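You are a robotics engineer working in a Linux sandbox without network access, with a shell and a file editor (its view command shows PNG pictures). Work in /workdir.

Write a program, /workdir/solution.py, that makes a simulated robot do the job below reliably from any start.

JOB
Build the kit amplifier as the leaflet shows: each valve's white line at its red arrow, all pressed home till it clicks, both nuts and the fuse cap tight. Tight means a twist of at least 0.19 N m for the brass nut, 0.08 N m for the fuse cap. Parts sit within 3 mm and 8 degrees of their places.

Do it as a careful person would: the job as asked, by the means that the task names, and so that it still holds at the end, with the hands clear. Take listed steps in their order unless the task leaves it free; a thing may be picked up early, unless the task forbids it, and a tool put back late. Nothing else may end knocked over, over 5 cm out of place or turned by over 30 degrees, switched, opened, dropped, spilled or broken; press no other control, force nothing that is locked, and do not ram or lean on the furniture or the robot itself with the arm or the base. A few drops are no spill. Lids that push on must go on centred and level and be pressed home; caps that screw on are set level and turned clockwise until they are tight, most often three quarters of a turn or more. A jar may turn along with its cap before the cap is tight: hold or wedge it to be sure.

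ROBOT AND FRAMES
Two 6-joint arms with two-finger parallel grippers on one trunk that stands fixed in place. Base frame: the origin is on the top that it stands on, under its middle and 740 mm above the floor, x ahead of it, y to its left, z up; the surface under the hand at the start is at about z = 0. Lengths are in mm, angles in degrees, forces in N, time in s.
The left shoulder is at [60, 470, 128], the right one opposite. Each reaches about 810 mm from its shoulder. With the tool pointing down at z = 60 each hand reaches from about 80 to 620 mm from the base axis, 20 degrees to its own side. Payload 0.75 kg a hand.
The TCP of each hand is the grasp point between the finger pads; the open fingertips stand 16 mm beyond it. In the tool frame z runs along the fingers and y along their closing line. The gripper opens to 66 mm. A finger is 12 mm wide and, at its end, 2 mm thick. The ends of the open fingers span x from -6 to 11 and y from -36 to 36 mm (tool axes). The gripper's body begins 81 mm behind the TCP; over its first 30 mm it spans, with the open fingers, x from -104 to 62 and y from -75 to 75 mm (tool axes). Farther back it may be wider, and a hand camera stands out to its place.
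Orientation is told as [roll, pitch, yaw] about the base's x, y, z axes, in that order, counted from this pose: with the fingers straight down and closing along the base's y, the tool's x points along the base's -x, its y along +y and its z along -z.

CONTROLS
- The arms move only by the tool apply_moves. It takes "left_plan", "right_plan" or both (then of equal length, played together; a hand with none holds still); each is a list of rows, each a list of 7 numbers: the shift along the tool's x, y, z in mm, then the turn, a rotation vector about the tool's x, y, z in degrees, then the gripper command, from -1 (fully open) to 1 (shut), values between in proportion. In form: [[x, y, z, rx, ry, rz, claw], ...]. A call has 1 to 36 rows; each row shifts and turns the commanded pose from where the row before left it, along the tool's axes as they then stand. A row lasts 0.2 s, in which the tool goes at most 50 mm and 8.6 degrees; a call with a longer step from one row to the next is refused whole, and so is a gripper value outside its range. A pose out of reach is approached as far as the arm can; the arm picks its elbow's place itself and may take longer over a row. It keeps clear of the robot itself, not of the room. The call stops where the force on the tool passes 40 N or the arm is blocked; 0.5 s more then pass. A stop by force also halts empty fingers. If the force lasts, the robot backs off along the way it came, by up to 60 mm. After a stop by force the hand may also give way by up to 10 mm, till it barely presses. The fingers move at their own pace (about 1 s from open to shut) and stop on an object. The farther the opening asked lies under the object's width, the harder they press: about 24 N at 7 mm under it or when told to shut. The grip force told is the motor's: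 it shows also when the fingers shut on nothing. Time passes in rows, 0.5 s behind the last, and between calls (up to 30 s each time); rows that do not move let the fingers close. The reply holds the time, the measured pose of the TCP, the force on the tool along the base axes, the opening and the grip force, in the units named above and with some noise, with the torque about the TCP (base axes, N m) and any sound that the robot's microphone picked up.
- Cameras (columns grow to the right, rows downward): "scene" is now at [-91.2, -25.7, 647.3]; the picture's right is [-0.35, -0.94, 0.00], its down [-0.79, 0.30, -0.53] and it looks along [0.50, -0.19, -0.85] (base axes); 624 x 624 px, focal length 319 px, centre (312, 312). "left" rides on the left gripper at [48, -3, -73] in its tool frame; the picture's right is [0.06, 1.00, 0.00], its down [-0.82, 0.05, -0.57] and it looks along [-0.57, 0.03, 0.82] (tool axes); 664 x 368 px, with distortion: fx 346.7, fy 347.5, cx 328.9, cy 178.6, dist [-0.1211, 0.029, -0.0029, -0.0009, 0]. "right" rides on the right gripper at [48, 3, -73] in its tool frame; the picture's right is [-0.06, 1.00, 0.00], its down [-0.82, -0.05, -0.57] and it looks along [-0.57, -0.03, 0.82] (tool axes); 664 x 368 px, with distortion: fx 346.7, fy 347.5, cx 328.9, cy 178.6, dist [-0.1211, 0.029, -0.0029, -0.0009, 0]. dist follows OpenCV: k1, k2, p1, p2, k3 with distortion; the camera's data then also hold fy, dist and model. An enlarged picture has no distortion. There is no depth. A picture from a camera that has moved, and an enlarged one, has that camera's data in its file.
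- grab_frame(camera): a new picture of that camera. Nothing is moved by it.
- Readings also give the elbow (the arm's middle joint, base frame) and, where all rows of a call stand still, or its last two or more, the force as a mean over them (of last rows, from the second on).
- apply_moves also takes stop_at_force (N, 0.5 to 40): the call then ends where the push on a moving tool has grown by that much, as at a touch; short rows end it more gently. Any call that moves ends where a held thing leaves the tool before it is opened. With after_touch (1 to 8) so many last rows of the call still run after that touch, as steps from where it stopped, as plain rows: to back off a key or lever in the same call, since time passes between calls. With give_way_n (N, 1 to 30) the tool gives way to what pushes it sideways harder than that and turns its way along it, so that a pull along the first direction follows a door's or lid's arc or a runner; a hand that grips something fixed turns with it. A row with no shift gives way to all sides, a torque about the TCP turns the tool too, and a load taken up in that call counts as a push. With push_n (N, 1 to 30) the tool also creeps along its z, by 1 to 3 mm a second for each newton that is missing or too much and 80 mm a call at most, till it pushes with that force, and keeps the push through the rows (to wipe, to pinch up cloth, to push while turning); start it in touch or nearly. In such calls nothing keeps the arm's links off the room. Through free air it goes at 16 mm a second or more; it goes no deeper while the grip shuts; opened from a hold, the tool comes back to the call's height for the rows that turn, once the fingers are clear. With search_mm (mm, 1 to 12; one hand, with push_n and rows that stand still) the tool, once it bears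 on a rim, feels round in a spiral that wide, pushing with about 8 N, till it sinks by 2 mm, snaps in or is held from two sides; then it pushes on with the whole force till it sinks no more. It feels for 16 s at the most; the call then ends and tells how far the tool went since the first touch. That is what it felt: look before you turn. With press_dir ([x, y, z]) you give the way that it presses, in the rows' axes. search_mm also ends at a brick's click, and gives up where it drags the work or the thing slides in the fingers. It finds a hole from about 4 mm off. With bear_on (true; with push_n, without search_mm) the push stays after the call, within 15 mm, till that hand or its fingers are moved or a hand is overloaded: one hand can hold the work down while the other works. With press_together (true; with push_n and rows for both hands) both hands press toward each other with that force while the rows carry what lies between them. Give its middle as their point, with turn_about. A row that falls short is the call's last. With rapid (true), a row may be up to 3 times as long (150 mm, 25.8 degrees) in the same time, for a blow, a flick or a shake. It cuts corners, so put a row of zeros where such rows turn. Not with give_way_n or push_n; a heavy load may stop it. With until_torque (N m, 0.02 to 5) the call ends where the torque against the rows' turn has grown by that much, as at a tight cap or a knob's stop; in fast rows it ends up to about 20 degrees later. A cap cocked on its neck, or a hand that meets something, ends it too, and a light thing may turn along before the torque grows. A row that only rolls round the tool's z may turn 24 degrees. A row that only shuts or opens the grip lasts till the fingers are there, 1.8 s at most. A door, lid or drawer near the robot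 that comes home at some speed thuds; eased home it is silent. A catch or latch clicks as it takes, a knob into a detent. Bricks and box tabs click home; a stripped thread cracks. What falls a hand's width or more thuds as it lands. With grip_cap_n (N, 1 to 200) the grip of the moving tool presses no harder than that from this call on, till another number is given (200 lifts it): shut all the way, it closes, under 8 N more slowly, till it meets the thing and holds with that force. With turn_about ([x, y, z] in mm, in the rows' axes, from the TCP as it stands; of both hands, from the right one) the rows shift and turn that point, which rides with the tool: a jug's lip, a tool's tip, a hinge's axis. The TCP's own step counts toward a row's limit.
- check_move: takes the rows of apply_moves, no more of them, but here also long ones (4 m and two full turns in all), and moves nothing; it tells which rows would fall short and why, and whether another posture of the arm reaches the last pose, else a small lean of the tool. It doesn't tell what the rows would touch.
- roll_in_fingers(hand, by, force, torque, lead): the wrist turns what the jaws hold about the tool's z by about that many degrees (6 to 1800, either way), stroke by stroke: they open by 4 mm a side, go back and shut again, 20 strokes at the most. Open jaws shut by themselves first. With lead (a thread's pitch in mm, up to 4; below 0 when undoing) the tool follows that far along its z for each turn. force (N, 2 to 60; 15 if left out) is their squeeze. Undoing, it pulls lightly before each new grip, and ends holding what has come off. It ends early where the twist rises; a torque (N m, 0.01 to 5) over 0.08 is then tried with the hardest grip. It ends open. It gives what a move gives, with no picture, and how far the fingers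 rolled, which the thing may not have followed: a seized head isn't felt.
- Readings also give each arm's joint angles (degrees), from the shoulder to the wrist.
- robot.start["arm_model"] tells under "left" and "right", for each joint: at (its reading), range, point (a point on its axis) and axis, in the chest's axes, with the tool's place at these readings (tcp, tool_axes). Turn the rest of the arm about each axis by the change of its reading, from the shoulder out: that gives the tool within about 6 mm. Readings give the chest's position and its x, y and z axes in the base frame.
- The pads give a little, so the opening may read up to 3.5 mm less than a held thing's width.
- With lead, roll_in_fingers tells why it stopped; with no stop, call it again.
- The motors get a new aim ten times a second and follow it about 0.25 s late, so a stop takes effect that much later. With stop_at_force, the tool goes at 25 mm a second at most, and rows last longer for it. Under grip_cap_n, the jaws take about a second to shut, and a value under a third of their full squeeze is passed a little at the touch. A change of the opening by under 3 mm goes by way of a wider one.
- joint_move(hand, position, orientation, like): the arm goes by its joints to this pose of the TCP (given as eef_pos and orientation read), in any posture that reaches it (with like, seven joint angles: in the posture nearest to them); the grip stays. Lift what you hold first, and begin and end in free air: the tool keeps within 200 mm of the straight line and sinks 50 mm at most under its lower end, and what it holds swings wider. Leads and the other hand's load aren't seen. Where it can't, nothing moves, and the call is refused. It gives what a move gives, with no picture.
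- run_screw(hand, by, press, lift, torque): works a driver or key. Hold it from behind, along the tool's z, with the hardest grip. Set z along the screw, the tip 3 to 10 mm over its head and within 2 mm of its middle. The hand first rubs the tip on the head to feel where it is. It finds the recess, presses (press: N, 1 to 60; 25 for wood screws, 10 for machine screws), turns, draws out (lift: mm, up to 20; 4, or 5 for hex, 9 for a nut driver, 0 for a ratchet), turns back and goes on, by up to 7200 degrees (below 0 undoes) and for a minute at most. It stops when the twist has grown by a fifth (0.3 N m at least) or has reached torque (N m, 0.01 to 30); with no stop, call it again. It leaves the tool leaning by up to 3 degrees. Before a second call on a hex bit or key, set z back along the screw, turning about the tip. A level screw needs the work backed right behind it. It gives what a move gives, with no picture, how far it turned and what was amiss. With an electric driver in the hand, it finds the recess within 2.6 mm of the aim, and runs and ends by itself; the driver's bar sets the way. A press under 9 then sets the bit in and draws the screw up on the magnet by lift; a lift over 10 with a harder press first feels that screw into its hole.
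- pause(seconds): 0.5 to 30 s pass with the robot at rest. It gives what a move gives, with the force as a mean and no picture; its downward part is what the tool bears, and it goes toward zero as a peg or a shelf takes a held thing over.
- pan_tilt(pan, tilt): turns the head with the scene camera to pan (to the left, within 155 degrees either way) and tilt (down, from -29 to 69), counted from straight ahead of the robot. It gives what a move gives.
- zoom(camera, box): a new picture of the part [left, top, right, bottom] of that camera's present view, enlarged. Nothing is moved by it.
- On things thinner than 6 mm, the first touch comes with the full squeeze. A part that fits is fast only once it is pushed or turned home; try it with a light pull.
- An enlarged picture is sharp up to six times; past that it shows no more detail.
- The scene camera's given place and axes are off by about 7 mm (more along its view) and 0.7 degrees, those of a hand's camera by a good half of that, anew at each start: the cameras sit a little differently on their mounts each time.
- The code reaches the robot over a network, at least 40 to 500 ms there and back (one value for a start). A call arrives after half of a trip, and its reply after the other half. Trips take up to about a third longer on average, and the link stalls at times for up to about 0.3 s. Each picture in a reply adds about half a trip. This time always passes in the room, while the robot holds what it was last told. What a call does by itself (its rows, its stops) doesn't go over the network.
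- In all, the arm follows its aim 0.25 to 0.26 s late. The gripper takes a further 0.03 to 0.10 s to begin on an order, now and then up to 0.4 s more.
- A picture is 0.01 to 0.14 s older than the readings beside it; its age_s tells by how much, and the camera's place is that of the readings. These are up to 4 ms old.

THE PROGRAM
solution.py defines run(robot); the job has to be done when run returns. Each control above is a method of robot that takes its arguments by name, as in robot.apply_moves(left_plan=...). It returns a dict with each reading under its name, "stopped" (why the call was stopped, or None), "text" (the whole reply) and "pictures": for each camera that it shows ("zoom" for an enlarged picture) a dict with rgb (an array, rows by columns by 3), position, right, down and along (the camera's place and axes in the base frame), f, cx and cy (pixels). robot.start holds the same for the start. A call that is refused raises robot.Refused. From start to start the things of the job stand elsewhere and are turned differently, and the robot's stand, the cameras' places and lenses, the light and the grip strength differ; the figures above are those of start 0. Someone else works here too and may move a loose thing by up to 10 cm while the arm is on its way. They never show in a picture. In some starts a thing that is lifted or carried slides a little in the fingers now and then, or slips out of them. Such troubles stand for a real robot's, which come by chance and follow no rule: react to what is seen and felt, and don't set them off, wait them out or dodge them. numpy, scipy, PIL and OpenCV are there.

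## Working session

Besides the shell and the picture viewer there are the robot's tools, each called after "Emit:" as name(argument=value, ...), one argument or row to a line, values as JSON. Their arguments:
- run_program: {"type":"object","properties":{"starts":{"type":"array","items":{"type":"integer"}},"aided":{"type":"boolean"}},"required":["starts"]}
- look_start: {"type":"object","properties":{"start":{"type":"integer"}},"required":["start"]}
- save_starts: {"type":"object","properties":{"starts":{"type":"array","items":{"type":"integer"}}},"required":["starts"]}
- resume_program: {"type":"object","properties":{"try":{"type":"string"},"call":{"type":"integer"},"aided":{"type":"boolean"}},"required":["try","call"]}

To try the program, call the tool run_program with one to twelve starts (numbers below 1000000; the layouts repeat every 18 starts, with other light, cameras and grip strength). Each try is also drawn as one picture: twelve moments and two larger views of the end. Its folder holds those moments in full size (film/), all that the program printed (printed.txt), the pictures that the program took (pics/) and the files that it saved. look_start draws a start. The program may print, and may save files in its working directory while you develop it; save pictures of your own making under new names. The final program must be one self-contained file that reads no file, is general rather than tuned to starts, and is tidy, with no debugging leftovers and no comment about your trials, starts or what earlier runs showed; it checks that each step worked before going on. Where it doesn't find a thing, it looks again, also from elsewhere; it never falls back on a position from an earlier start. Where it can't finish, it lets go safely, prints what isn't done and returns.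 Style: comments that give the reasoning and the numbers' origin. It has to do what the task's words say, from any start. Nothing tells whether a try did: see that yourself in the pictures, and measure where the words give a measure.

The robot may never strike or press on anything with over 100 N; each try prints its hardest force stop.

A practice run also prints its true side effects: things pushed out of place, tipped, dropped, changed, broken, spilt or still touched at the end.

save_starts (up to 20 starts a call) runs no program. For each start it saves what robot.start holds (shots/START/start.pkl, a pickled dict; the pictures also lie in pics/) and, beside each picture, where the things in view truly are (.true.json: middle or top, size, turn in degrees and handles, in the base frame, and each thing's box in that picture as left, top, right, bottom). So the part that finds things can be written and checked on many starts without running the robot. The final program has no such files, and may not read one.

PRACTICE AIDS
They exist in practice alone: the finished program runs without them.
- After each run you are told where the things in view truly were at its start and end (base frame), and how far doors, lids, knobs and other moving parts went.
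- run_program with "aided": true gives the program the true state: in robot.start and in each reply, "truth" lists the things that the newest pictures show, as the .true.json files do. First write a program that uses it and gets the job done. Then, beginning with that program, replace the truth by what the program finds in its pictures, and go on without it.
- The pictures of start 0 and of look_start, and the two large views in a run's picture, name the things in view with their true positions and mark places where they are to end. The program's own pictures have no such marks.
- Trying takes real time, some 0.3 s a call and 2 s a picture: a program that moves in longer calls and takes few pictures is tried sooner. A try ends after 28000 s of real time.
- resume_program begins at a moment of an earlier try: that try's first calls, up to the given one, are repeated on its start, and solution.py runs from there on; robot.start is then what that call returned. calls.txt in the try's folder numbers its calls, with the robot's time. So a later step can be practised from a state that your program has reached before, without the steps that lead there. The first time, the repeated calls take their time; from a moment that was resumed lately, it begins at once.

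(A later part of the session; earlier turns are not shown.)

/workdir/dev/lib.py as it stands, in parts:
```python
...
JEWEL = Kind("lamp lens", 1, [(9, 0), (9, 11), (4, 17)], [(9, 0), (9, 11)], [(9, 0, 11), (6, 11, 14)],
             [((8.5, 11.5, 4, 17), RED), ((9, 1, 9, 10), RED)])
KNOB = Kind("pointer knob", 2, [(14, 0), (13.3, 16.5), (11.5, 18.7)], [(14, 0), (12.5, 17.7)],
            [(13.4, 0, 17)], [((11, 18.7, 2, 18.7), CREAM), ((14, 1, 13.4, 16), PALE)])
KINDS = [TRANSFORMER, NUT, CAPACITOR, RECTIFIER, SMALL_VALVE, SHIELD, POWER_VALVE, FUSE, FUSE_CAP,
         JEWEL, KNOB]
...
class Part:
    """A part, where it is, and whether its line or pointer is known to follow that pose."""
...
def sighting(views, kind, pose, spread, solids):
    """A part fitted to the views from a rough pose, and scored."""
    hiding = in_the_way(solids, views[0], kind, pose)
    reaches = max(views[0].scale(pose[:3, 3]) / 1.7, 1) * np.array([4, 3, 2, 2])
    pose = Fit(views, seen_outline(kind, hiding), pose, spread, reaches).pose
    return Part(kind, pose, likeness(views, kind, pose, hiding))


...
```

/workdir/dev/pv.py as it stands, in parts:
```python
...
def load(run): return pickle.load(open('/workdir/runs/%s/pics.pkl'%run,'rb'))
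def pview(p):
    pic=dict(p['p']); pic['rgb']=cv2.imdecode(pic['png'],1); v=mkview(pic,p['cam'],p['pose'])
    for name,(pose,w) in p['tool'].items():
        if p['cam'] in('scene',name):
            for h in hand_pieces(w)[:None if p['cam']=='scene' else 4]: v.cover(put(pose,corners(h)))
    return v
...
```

View /workdir/tmp/v.png

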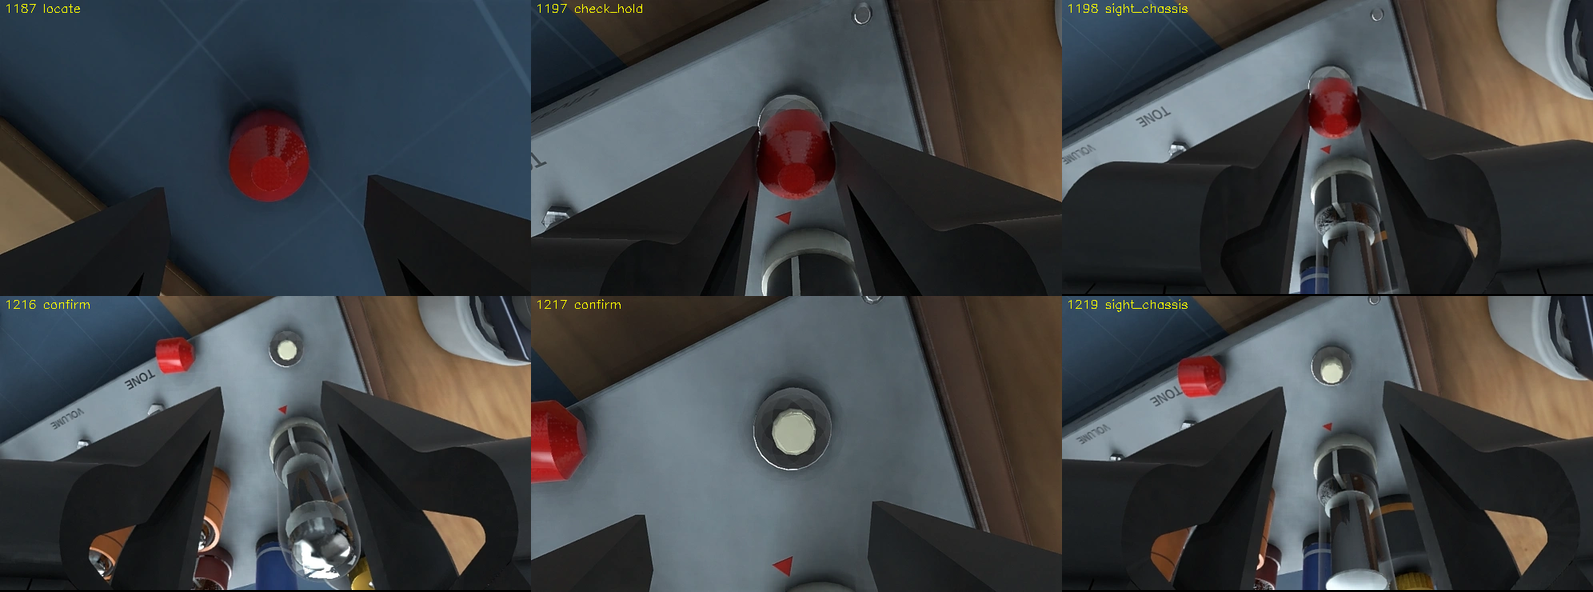

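```bash
cd /workdir; cat > tmp/k6.py <<'E'
import sys,glob,collections; sys.path[:0]=['/workdir/dev','/workdir/tmp']
from pv import *
np.set_printoptions(precision=2,suppress=True,linewidth=200)
S=collections.defaultdict(list)
for run in sorted(glob.glob('/workdir/runs/02[5-9]*/pics.pkl')+glob.glob('/workdir/runs/03*/pics.pkl')):
    name=run.split('/')[-2]; P=load(name)
    for p in P:
        if p['tag'] in('confirm','check_hold') and 'score' in p: S[p['tag'],KINDS[p['kind']].name].append((round(float(p['score']),2),name[:3]+name[9:],p['n']))
    p=P[-1]
    if p['tag']=='run':
        v=pview(p); parts=[Part(KINDS[k],pose) for k,pose,m in p['parts'] if m]
        for q in parts:
            if q.kind in(JEWEL,KNOB):
                s=sighting([v],q.kind,q.pose,(1,1,.5,.01,.01,.01),[o.solid for o in parts if o is not q])
                S['end',q.kind.name].append((round(float(s.score),2),name[:3]+name[9:],p['n']))
for k,v in sorted(S.items()):
    v.sort(); print(k,len(v),'median',v[len(v)//2][0],v[:5])
E
python3 tmp/k6.py | tr -d "'"; grep -h "pressed" runs/02[56]*/log.txt runs/03*/log.txt | awk '{printf "%d\n", $4+100.5}' | sort -n | uniq -c | awk '{printf "%d:%d ", $2-100,$1}'
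```

```text
(check_hold, brass nut) 81 median 0.65 [(0.42, 026144, 302), (0.43, 031183, 302), (0.45, 026144, 289), (0.5, 026155, 105), (0.52, 025126, 138)]
(check_hold, capacitor) 104 median 0.73 [(0.34, 031177, 515), (0.38, 025139, 541), (0.48, 026152, 496), (0.53, 025137, 477), (0.58, 026147, 518)]
(check_hold, fuse cap) 48 median 0.62 [(0.44, 025126, 885), (0.51, 025133, 956), (0.54, 025135, 973), (0.56, 031183, 1035), (0.56, 0331012, 816)]
(check_hold, lamp lens) 43 median 0.62 [(0.19, 026144, 1744), (0.19, 026161, 1136), (0.26, 026144, 1350), (0.28, 031183, 1131), (0.34, 031185, 1197)]
(check_hold, pointer knob) 109 median 0.61 [(0.36, 027171, 230), (0.37, 0331008, 1042), (0.38, 031185, 1311), (0.41, 027171, 72), (0.45, 025133, 1126)]
(check_hold, power valve) 177 median 0.63 [(0.29, 026156, 908), (0.38, 031185, 1001), (0.42, 031177, 928), (0.42, 031185, 997), (0.45, 026147, 1012)]
(check_hold, rectifier valve) 113 median 0.65 [(0.19, 031182, 540), (0.33, 0331009, 526), (0.36, 025135, 507), (0.4, 026144, 673), (0.45, 031177, 587)]
(check_hold, small valve) 227 median 0.62 [(0.39, 026144, 742), (0.46, 025137, 601), (0.46, 026144, 737), (0.48, 031185, 667), (0.48, 031191, 568)]
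(check_hold, transformer) 110 median 0.73 [(0.08, 027162, 49), (0.17, 026146, 140), (0.19, 026146, 135), (0.22, 026146, 117), (0.42, 026161, 51)]
(check_hold, valve shield) 69 median 0.71 [(0.34, 025142, 686), (0.35, 026149, 743), (0.41, 026146, 1065), (0.42, 026149, 747), (0.46, 026149, 841)]
(confirm, brass nut) 68 median 0.71 [(0.62, 026155, 117), (0.64, 031191, 122), (0.65, 026144, 337), (0.66, 031183, 329), (0.67, 026152, 312)]
(confirm, capacitor) 81 median 0.79 [(0.58, 026144, 565), (0.59, 031188, 470), (0.6, 025137, 457), (0.6, 025141, 493), (0.61, 026161, 712)]
(confirm, fuse) 49 median 0.58 [(0.47, 026149, 1085), (0.48, 0331014, 809), (0.49, 026156, 991), (0.49, 031183, 1025), (0.51, 026144, 1226)]
(confirm, fuse cap) 43 median 0.71 [(0.27, 025126, 905), (0.43, 032191, 121), (0.61, 025141, 1047), (0.63, 025133, 973), (0.63, 0331019, 1002)]
(confirm, lamp lens) 31 median 0.77 [(0.41, 031185, 1217), (0.46, 026149, 1217), (0.58, 026156, 1177), (0.62, 025142, 1044), (0.66, 025133, 1112)]
(confirm, pointer knob) 70 median 0.74 [(0.63, 031185, 1323), (0.67, 0331014, 1008), (0.67, 0331019, 1167), (0.68, 025140, 1125), (0.68, 025142, 1116)]
(confirm, power valve) 64 median 0.7 [(0.62, 025142, 833), (0.62, 031185, 987), (0.63, 025142, 799), (0.66, 025139, 958), (0.66, 026144, 1203)]
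(confirm, rectifier valve) 32 median 0.66 [(0.6, 025135, 523), (0.6, 025139, 677), (0.6, 026146, 925), (0.61, 031177, 603), (0.61, 0331017, 569)]
(confirm, small valve) 64 median 0.65 [(0.47, 026144, 724), (0.49, 026155, 682), (0.54, 0331019, 693), (0.56, 025139, 741), (0.57, 031174, 693)]
(confirm, transformer) 75 median 0.74 [(0.38, 026146, 321), (0.47, 026146, 436), (0.67, 027162, 183), (0.68, 026156, 78), (0.68, 0331008, 66)]
(confirm, valve shield) 64 median 0.76 [(0.5, 025142, 708), (0.65, 025126, 698), (0.72, 0331019, 766), (0.73, 025141, 769), (0.73, 025142, 748)]
(end, lamp lens) 31 median 0.81 [(0.1, 031185, 1325), (0.72, 031174, 1257), (0.76, 026146, 1507), (0.76, 0331019, 1212), (0.78, 026144, 1873)]
(end, pointer knob) 70 median 0.84 [(0.77, 0331019, 1212), (0.78, 025139, 1215), (0.78, 0331017, 996), (0.78, 0331019, 1212), (0.79, 026144, 1873)]
-7:1 -2:2 -1:29 0:93 1:94 2:20 3:6 
```

```bash
cd /workdir && wc -l src/*.py
```

```text
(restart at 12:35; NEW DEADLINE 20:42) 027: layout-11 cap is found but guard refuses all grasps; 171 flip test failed
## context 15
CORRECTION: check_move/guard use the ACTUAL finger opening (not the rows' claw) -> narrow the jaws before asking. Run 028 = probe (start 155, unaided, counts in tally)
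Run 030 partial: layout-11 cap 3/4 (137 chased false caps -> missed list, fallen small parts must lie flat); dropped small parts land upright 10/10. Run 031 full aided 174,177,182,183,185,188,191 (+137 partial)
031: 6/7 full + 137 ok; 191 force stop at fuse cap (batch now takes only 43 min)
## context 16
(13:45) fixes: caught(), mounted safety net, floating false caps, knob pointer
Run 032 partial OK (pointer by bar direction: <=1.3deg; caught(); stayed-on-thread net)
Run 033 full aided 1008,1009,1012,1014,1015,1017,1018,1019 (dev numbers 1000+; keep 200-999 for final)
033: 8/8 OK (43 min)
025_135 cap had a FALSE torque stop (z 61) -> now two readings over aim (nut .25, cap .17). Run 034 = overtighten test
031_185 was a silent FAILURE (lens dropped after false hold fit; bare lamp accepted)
   139 src/10_geometry.py
   237 src/20_edges.py
    87 src/30_chassis.py
   139 src/35_parts.py
    58 src/37_furniture.py
   413 src/38_finding.py
   428 src/40_arm.py
    83 src/50_room.py
   345 src/60_bench.py
   304 src/70_plan.py
   488 src/75_handling.py
   186 src/80_job.py
  2907 total
```

```bash
cd /workdir && cat src/75_handling.py
```

```text
# ---------------------------------------------------------------------------------------------
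# Taking, showing, plugging in and screwing down
# ---------------------------------------------------------------------------------------------

# The samples of an enlarged picture share the shape's own errors, so a spread has to be ten
# times tighter to keep its weight against them.
ENLARGED = 0.1
LATCHED = CAPACITOR, RECTIFIER, SMALL_VALVE, SHIELD, POWER_VALVE, JEWEL, KNOB
# Where a hole is tried for, along the tool's x and y. It takes a part from about 1.4 mm off, and
# a part's foot is least well known along x, the way it can swing between the pads.
ASIDES = (0, 0), (1.6, 0), (-1.6, 0), (0, 1.5), (0, -1.5), (3.6, 0), (-3.6, 0)
# The degrees that a part turns till it bears, its thread's pitch, and the twist to aim for in N m.
# Tight means 0.19 and 0.08, but the reading scatters by 0.03, and up to 0.15 on a part still loose.
THREADS = {NUT: (2160, 1.0, 0.25), FUSE_CAP: (720, 1.5, 0.17)}


class Handler:
    """What one arm does with parts."""

    def __init__(self, bench, arm):
        self.bench, self.arm = bench, arm

    @property
    def held(self):
        return self.arm.pose @ self.arm.hold

    def tool_for(self, pose):
        return pose @ inverse(self.arm.hold)

    def approach(self, tool, before):
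        """Travels to just before a tool pose. If the hand doesn't get there, later plans avoid it."""
        self.arm.barred.append(tool)
        self.bench.travel(self.arm, before)
        self.arm.barred.pop()

    def close_look(self, part, pose, spread, reach, camera=None):
        """An enlarged picture of a part that should be within reach mm of a pose, and its fit."""
        view = self.bench.look(camera or self.arm.name, put(pose, part.kind.points), reach + 4)
        return view, recognised(view, part.kind, pose, spread, self.bench.solids(part), reach)

    @staticmethod
    def follow_pointer(view, seen):
        """Turns a knob's pose to its pointer; returns whether that showed."""
        degrees = pointer_turn(view, seen.pose) if seen.kind is KNOB else None
        if degrees is not None:
            seen.pose = seen.pose @ turn(2, degrees)
        return degrees is not None

    # Taking

    def locate(self, part):
        """Looks at a loose part from close by; returns whether it lies much as was thought."""
        bench, kind = self.bench, part.kind
        spread = ENLARGED * np.array((6, 6, 0.5, 0.2, 0.2, 0.1) if part.upright else (4, 4, 4, 4, 4, 0.1))
        view, seen = self.close_look(part, part.pose, spread, 12)
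        if lean(part.pose) > 40:
            seen.pose = rested(kind, seen.pose, view.eye, bench.supports())
        if not part.upright and seen.score < 0.52:
            # From afar a fallen part may have been taken for lying otherwise.
            whole, zone = bench.glance(self.arm), np.repeat(part.centre[:2], 2) + (-50, 50, -50, 50)
            score = sighting([whole], kind, seen.pose, FALLEN, bench.solids(part)).score
            for other in find_parts([whole], {kind: 1}, zone, bench.supports(), bench.racks,
                                    bench.parts(part), bench.level(part.centre)):
                seen = other if other.score > score + 0.05 or seen.score < 0.36 else seen
        if part.upright and seen.score < 0.55 and kind in FLAT_TOPPED:
            other = recognised(view, kind, on_head(kind, part.pose), spread, bench.solids(part), 12)
            seen = other if other.score > max(seen.score + 0.1, 0.55) else seen
        if seen.score < (0.5 if part.doubtful else 0.36):
            self.seek_nearby(part, glimpsed=seen.score > 0.2)
            raise Trouble(f"the {kind.name} is not where it was seen")
        part.marked |= self.follow_pointer(view, seen)
        change = untwist(inverse(part.pose) @ seen.pose)
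        part.pose = seen.pose
        return length(change[:3]) < 7 and length(change[3:]) < 10

    def seek_nearby(self, part, glimpsed):
        """Looks round for a part that may have been moved. What has shown a little like it at the
        old place gets one more look, from another side, and is then known as something else."""
        bench, kind = self.bench, part.kind
        again = any(other is kind and length(at - part.centre) < 20 for other, at in bench.missed)
        bench.missed.append((kind, part.centre))
        bench.loose.remove(part)
        if again:
            bench.lookalikes.append(part)
        zone = np.repeat(part.centre[:2], 2) + (-120, 120, -120, 120)
        found = not part.doubtful and bench.adopt([bench.glance(self.arm)], {kind: 1}, zone)
        if not found and not again:
            (bench.loose if glimpsed else bench.lookalikes).append(part)

    def pick(self, part, grasp, opening):
        """Takes a part up. Returns False, hands empty, if its grasp has to be chosen anew."""
        bench, arm, kind = self.bench, self.arm, part.kind
        bench.take_turn(arm)
        arm.set_opening(opening)
        self.approach(part.pose @ grasp, backed(part.pose @ grasp, standoff(kind, grasp)))
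        if not self.locate(part):
            return False
        tool = part.pose @ grasp
        if not arm.permits(tool, lift_off(arm, tool)):
            arm.barred.append(tool)
            return False
        arm.line(backed(tool, standoff(kind, grasp) - 7), 8)
        arm.settle(backed(tool, standoff(kind, grasp) - 7), 1.3)
        arm.line(tool, 6)
        arm.settle(tool, 1.0)
        if kind is FUSE and not part.upright:
            # The fingertips have to reach under its middle, 3 mm over the table: they touch that.
            arm.nudge_down(2)
        arm.jaws(0)
        # The pads centre the part between them; along and across them it stays where it was.
        miss = untwist(inverse(tool) @ arm.pose)
        arm.load, arm.hold = part, shift(-miss[0], 0, -miss[2]) @ inverse(grasp)
        self.feel_hold()
        pops = list(arm.pops)
        arm.line(lift_off(arm, arm.pose), 6)
        # A part that is taken out of a socket pops, as it should.
        arm.pops = pops
        self.feel_hold()
        part.strained = not part.upright
        if part.strained:
            self.check_hold()
        return True

    def holds(self):
        """The pads give by up to 3.5 mm; a part that is caught askew reads wider."""
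        arm = self.arm
        return -5 < arm.width - girth(arm.load.kind, inverse(arm.hold)) < 6 and arm.width > 2

    def feel_hold(self):
        if not self.holds():
            raise Trouble(f"the fingers do not hold the {self.arm.load.kind.name}")

    def hold_spread(self, loose):
        """The covariance of a held part's pose. Between the soft pads it can slide along x and z
        and tip about x and y."""
        about = inverse(self.arm.hold) @ shift(z=8)
        _, slopes = derivative(lambda x: untwist(about @ twist(x) @ inverse(about)), np.zeros(6))
        spread = ENLARGED * (np.array([2, 0.8, 1.5, 3, 4, 0.3]) + np.repeat([loose, 0], 3))
        return slopes @ np.diag(spread ** 2) @ slopes.T

    def check_hold(self):
        """Sees how the part lies in the fingers. It may have slid down, or have been pushed up.
        Held level, pressed on or caught by its edge, it may also have swung far about the pads.
        Things behind it can look alike, most of all through glass, so the farther off a fit lies,
        the better it has to be. The fingers hide the fuse."""
        self.feel_hold()
        arm, part, spread = self.arm, self.arm.load, self.hold_spread(0)
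        if part.kind is FUSE:
            return
        view, shifted = self.close_look(part, self.held, spread, 7)
        solids, pads = self.bench.solids(part), arm.pose @ shift(z=10)
        unmoved = sighting([view], part.kind, self.held, spread, solids)
        slides = range(-15 if part.strained else -3, 19, 3)
        seen, _ = max([(unmoved, 0), (shifted, 0.03 * length(shifted.centre - unmoved.centre)),
                       *regripped(view, part.kind, self.held, pads, slides, spread, solids)],
                      key=lambda fit: fit[0].score - fit[1])
        # A large, opaque part scores 0.57 and more where it truly is.
        if seen.score < (0.55 if part.kind in (TRANSFORMER, CAPACITOR, SHIELD) else 0.45 * part.strained):
            view, hold = self.bench.look(arm.name), inverse(pads) @ self.held
            swung = max((recognised(view, part.kind, pads @ turn(1, swing) @ shift(z=slide) @ hold, spread, solids, 5)
                         for swing in range(-78, 79, 12) for slide in (0, 10, 20)[:1 if part.kind in BASES else 3]),
                        key=lambda part: part.score)
            seen = swung if swung.score > max(seen.score + 0.08, 0.45) else seen
        if seen.score > 0.35:
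            part.marked |= self.follow_pointer(view, seen)
            arm.hold = inverse(arm.pose) @ seen.pose

    def find_line(self):
        """Turns a valve before the scene camera till two views agree on its white line.

        A gleam on the base looks like the line, but doesn't turn with the valve. One that is held
        at a steep slant can't be turned round, and is looked at after its next grasp.
        """
        bench, arm, part = self.bench, self.arm, self.arm.load
        if angle(arm.hold[:3, 2], -EZ) > 50:
            return
        poses = shift(260, np.sign(arm.shoulder[1]) * 230, 190) @ SPINS
        facings = np.array([heading(put(inverse(pose), bench.overview.eye)) for pose in poses])
        costs = bench.strain(arm, self.tool_for(poses))
        costs += abs(joints(arm.shoulder, self.tool_for(poses))[:, 5] - arm.q[5]) / 100
        contrasts, guess, part.marked = np.zeros((0, 360)), 270 if part.marked else None, False
        trusted = False
        while np.isfinite(costs).any() and angle(arm.hold[:3, 2], -EZ) < 65:
            if guess is None:
                unseen = np.isnan(contrasts).all(0)
                wanted = -(unseen & (abs(wrap(DEGREES - facings[:, None])) < 45)).sum(1) / 10
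            else:
                wanted = (wrap(facings - guess) / 15) ** 2
            k = np.nanargmin(costs + wanted)
            costs[abs(wrap(facings - facings[k])) < 25] = np.inf
            bench.travel(arm, self.tool_for(poses[k]))
            if not trusted:
                self.check_hold()
            self.feel_hold()
            view, seen = self.close_look(part, self.held, self.hold_spread(2), 8, "scene")
            trusted = seen.score > 0.33 and length((seen.pose - self.held)[:3, 3]) < 5
            if seen.score > 0.25:
                contrasts = np.vstack([contrasts, line_contrast(view, part.kind, seen.pose)])
                guess, confirmed = agreed_line(contrasts)
                if confirmed:
                    arm.hold, part.marked = arm.hold @ turn(2, guess + 90), True
                    return

    # Putting down

    def lower(self, pose, height, step):
        self.arm.line(self.tool_for(lifted(pose, height)), step, touching=True)

    def dip(self, pose, below, within=0.5):
        """Lets the held part's foot down through a pose, from 4 mm above; returns its height."""
        return self.arm.dip(self.tool_for(pose), self.arm.hold[:3, 3], 4, below, within)

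    def let_go(self, opening):
        """Opens before anything else moves: the latches give way to a light pull."""
        arm = self.arm
        distance = standoff(arm.load.kind, inverse(arm.hold))
        arm.jaws(opening)
        arm.load = None
        arm.line(backed(arm.pose, distance), 9)

    def set_down(self, pose):
        bench, arm, part = self.bench, self.arm, self.arm.load
        self.approach(self.tool_for(pose), self.tool_for(lifted(pose, 15)))
        self.check_hold()
        opening = Planner(bench, part.kind).table(arm, pose, inverse(arm.hold)[None, None], 15, part)[1]
        # The arm is soft: aiming 3 mm too low rests the part with a few newtons.
        self.dip(pose, 3, 2)
        self.feel_hold()
        part.pose = shift(*(self.held - pose)[:2, 3]) @ pose
        part.laid_out += not part.upright
        self.let_go(max(opening[0, 0], arm.width + 8))

    # Mounting

    def sight_chassis(self):
        """The chassis as this hand sees it from where it is. The fingers and the parts hide much
        of it, so a poorer fit will do as long as it agrees with what is known."""
        bench, arm = self.bench, self.arm
        view = bench.look(arm.name)
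        hiding = [arm.load.kind.solid(self.held)] if arm.load else []
        for wide in (False, True):
            fit = bench.fit_chassis(view, wide, learn=False, hiding=hiding)
            off = length(untwist(inverse(bench.chassis) @ fit.pose)[:3])
            if fit.sound and off < 12 or fit.support > 0.28 and fit.hits > 14 and off < 3:
                return fit.pose
            if fit.count < 50:
                return bench.chassis
        raise Trouble("the chassis is not where it was seen")

    def wring(self, seat):
        """Works a tight plug home with small turns to and fro, which take over its friction. A
        leaning hand gives way sideways under the push and cants the plug, so each round aims
        against what the last one showed of that."""
        arm, lead, first = self.arm, np.zeros(2), len(self.arm.sounds)
        for _ in range(7):
            before = (self.held - seat)[:3, 3]
            if before[2] < -3 or "snap" in arm.sounds[first:] or not arm.synced:
                return
            lead = np.clip(lead - 0.7 * before[:2] * (length(before[:2]) > 2), -6, 6)
            goal = shift(*lead, before[2] - 1.5 * arm.give) @ seat
            arm.follow([arm.reach(self.tool_for(goal @ turn(2, degrees)))
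                        for degrees in (6, 12, 6, 0, -6, -12, -6, 0)], touching=True)
            after = (self.held - seat)[:3, 3]
            if before[2] - after[2] < 0.7 and (length(after[:2]) < 2.5 or after[2] > 7):
                return

    def insert(self, seat, place, may_search):
        """Lowers the held part over each rim and presses it home; returns whether it got there.

        A part that catches on a rim is tried all round the aim, with a light touch each time. The
        robot's own search comes last, as it can make a tall part swing in the fingers.
        """
        def height():
            return (self.held - seat)[2, 3]

        def heard(sound):
            return sound in arm.sounds[first:]

        def feel_in():
            reply = arm.press(8, 2, search_mm=5)
            return "two sides" in (reply["stopped"] or "") and length((self.held - seat)[:2, 3]) < 4

        def past(rim):
            return height() < rim - beyond or heard("snap")

        def caught():
            """A thread holds against a light pull from its very start."""
            arm.sync()
            before, pull = height(), arm.give + 3
            arm.undip(pull)
            return height() - before < pull / 2

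        def coax(level):
            """Pushes on lightly, for as long as the part follows, till its foot is below a level."""
            for _ in range(6):
                before = height()
                if before < level or heard("snap") or not arm.synced:
                    return
                arm.nudge_down(min(before - level, 2.5) + 2)
                if before - height() < 0.7:
                    return

        arm, kind, first = self.arm, place.kind, len(self.arm.sounds)
        # Heights are known to 2.5 mm, but that of the fuse, which the fingers hide, only to 4 mm. Once
        # it has been pushed askew, it may also go down beside its holder, 4 mm deeper than in it.
        beyond, lowest = 5 if kind is FUSE else 2.5, -2.5 if kind is FUSE and arm.load.strained else -5
        arm.load.strained = True
        for rim in place.rims:
            for aside in ASIDES if arm.synced else ():
                aim = shift(*aside[0] * arm.pose[:2, 0] + aside[1] * arm.pose[:2, 1]) @ seat
                self.dip(lifted(aim, rim), min(4.5, arm.give))
                if kind is CAPACITOR and not heard("snap"):
                    self.wring(aim)
                else:
                    coax(rim - beyond)
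                if length((self.held - aim)[:2, 3]) > 9:
                    # It slides off something, so it can't lie in the fingers as was thought.
                    return False
                if past(rim) or not arm.synced:
                    seat = aim
                    break
                if height() > rim + 2:
                    # It bears on the rim sooner than it should, so it hangs lower in the fingers.
                    arm.hold = inverse(arm.pose) @ lifted(self.held, rim - height())
                arm.undip(3)
            else:
                if arm.synced and may_search:
                    self.dip(lifted(seat, rim), min(3, arm.give))
            if not past(rim) and not (may_search and (feel_in() or past(rim))):
                return False
        if kind is SHIELD and arm.synced and not heard("snap"):
            self.lower(seat, 1.5, 2)
        if kind is SHIELD and heard("pop") and height() < 6:
            # It has rocked its valve loose, which has to click again before the shield does.
            return True
        if arm.synced and not heard("snap"):
            self.lower(seat, -2.5, 2 if rim < 20 else 4)
        for _ in range(4):
            before = height()
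            if heard("snap"):
                break
            arm.press(11 if kind in LATCHED else 6)
            if before - height() < 2:
                break
        if kind not in LATCHED:
            # A part that has slid in the fingers is home at another height: then its hole tells.
            return lowest < height() < 2.5 or feel_in() and height() < 8 or kind in THREADS and caught()
        if not heard("snap"):
            feel_in()
        if not heard("snap"):
            arm.press(16)
        arm.load.clicked = heard("snap")
        return arm.load.clicked

    def mount(self, place):
        """Puts the held part in its place. Returns False, still holding it, if it has swung in the
        fingers, so that its way has to be chosen anew."""
        bench, arm, part, kind = self.bench, self.arm, self.arm.load, place.kind
        grasps = (SPINS @ inverse(arm.hold))[None]
        costs, openings = Planner(bench, kind).at_place(arm, place, grasps, part)
        k = 0 if kind in KEYED else costs.argmin()
        clear, planned = place.rims[0] + 10, arm.hold
        bench.travel(arm, self.tool_for(lifted(bench.chassis @ place.seat @ SPINS[k], clear)))
        for attempt in range(3):
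            self.check_hold()
            if angle(arm.hold[:3, 2], planned[:3, 2]) > 14:
                return False
            seat = self.sight_chassis() @ place.seat @ SPINS[k]
            if self.insert(seat, place, attempt > (kind is FUSE)):
                break
            self.lower(seat, clear, 5)
            arm.sync()
            if not self.holds():
                # It may have stayed behind because it was on its thread after all.
                break
        else:
            raise Trouble(f"the {kind.name} does not go home")
        self.let_go(max(openings[0, k], girth(kind, inverse(arm.hold)) + 5))
        self.confirm(part, place)
        return True

    def confirm(self, part, place):
        """Counts a part that was let go as mounted if it is seen to stand at its place."""
        bench, kind = self.bench, part.kind
        part.pose = bench.chassis @ place.seat
        bench.fit_chassis(bench.look(self.arm.name), hiding=[part.solid])
        part.pose = seat = bench.chassis @ place.seat
        spread = ENLARGED * np.array([1.5, 1.5, 1.5, 4, 4, 0.1])
        view, seen = self.close_look(part, seat, spread, 4)
        if kind is FUSE and view.sample(view.project(put(seen.pose, 32 * EZ)), view.rgb).mean() < 30:
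            # The empty holder's hole has the outline of the fuse's end, but that reads 50 and more.
            seen.score = 0.0
        off = put(inverse(seat), seen.centre) * (1, 1, 0)
        if kind in (CAPACITOR, *BASES) and seen.score > 0.45 and length(off) > 1.9 + 0.5 * part.reseats:
            # A latch also takes a tall part that leans, with its middle near the 3 mm allowed.
            part.pose = seat @ twist(np.r_[0, 0, 0, np.degrees(np.cross(EZ, off) / kind.middle[2])])
            part.reseats += 1
            raise Trouble(f"the {kind.name} stands askew")
        if seen.score < 0.4 and not part.clicked and kind not in (FUSE, *BASES):
            other = perched(view, kind, seat, bench.solids(part))
            if other.score > 0.55 and lean(other.pose) > 8:
                part.pose = other.pose
                raise Trouble(f"the {kind.name} leans on a rim")
        bench.loose.remove(part)
        if seen.score < 0.3 and not part.clicked:
            bench.lost[kind] = part.centre
            raise Trouble(f"the {kind.name} is not at its place")
        part.place, part.seat = place, place.seat
        bench.mounted.append(part)

    def press_home(self, part, grasp):
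        """Presses on a mounted part with the fingertips: on a shield's rim, else on its middle.
        Returns how far above its seat it then is."""
        bench, arm, pops = self.bench, self.arm, list(self.arm.pops)
        bench.take_turn(arm)
        bench.travel(arm, lifted(bench.chassis @ part.seat @ grasp, 18))
        tool = self.sight_chassis() @ part.seat @ grasp
        arm.set_opening(24.5 if part.kind is SHIELD else 0)
        # The least drag at the top can lever a part out of its latch: hence the shoulder alone.
        # If it pops all the same, the next push takes it in again.
        for depth in (6, 6, 8, 8, 11):
            first = len(arm.sounds)
            arm.sync()
            height = arm.dip(tool, 16 * EZ, 13, depth)
            arm.undip(16)
            sounds = [sound for sound in arm.sounds[first:] if sound in ("snap", "pop")]
            part.clicked = sounds[-1] == "snap" if sounds else part.clicked
            if part.clicked:
                arm.pops = pops
                break
        return height

    def tighten(self, part, grasp, span, opening):
        """Screws a part down, stroke by stroke. Returns False if it isn't there to be gripped."""
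        def tool(degrees, distance=0.0):
            return backed(pose @ turn(2, -degrees) @ grasp, distance)

        bench, arm, pose = self.bench, self.arm, self.bench.chassis @ part.seat
        (needed, pitch, aim), clear = THREADS[part.kind], standoff(part.kind, grasp)
        first, limit = 0.0, max(part.turned, needed) + 360
        bench.take_turn(arm)
        arm.set_opening(opening)
        bench.travel(arm, tool(0, clear))
        # The wrist's own friction shows in its torque: that is felt in free air first.
        friction = np.mean([*map(arm.wind, arm.leading([arm.reach(tool(d, clear)) for d in range(3, 18, 3)]))])
        while True:
            # The chassis may have slid under the last stroke, and the hand may face away from it.
            seen = self.close_look(part, pose, ENLARGED * np.array([2, 2, 0.5, 0.2, 0.2, 0.1]), 5)[1]
            if seen.score > 0.4:
                pose = shift(*(seen.pose - pose)[:2, 3]) @ pose
            arm.line(tool(first), 8)
            arm.settle(tool(first), 0.7)
            arm.jaws(0)
            if abs(arm.width - girth(part.kind, grasp)) > 5:
                return False
            gone = self.stroke(part, grasp, span - first, friction)
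            part.turned += gone
            part.seat = lifted(part.place.seat, -pitch * min(part.turned, needed) / 360)
            pose = lifted(pose, (bench.chassis @ part.seat - pose)[2, 3])
            arm.jaws(opening)
            arm.line(backed(arm.pose, clear), 9)
            if part.tightness > aim or part.turned > limit:
                break
            # The nut has eight flats: the next grip meets it just as this one did.
            last, first = first + gone, (first + gone) % 45 * (span > 80)
            arm.follow([arm.reach(tool(d, clear)) for d in np.linspace(last, first, int(gone / 22.5) + 3)])
        bench.calibration.loosen_chassis()
        # Weak fingers slip just short of the aim, which is still tight.
        if part.tightness < aim - 0.04:
            raise Trouble(f"the {part.kind.name} does not get tight")
        return True

    def stroke(self, part, grasp, span, friction):
        """Turns a gripped part clockwise, pressing lightly, till it is tight; returns the degrees gone.

        On a part that is tight the pads slip and roll off it, dragging the chassis along. So the
        torque is read after each step, and the steps are short where it may be about to rise.
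        """
        arm, (needed, _, aim) = self.arm, THREADS[part.kind]
        about, near = lifted(arm.pose @ inverse(grasp), -1.5), needed - 200 - part.turned
        degrees = [d for d in np.arange(7.5, span + 1, 7.5) if d % 45 == 0 or d > min(near, span - 7.5)]
        for gone, command in zip(degrees, arm.leading([arm.reach(about @ turn(2, -d) @ grasp) for d in degrees])):
            part.twists.append(arm.wind(command) - friction)
            if part.tightness > aim or length((arm.pose @ inverse(grasp) - about)[:2, 3]) > 3.5:
                break
        return gone
```

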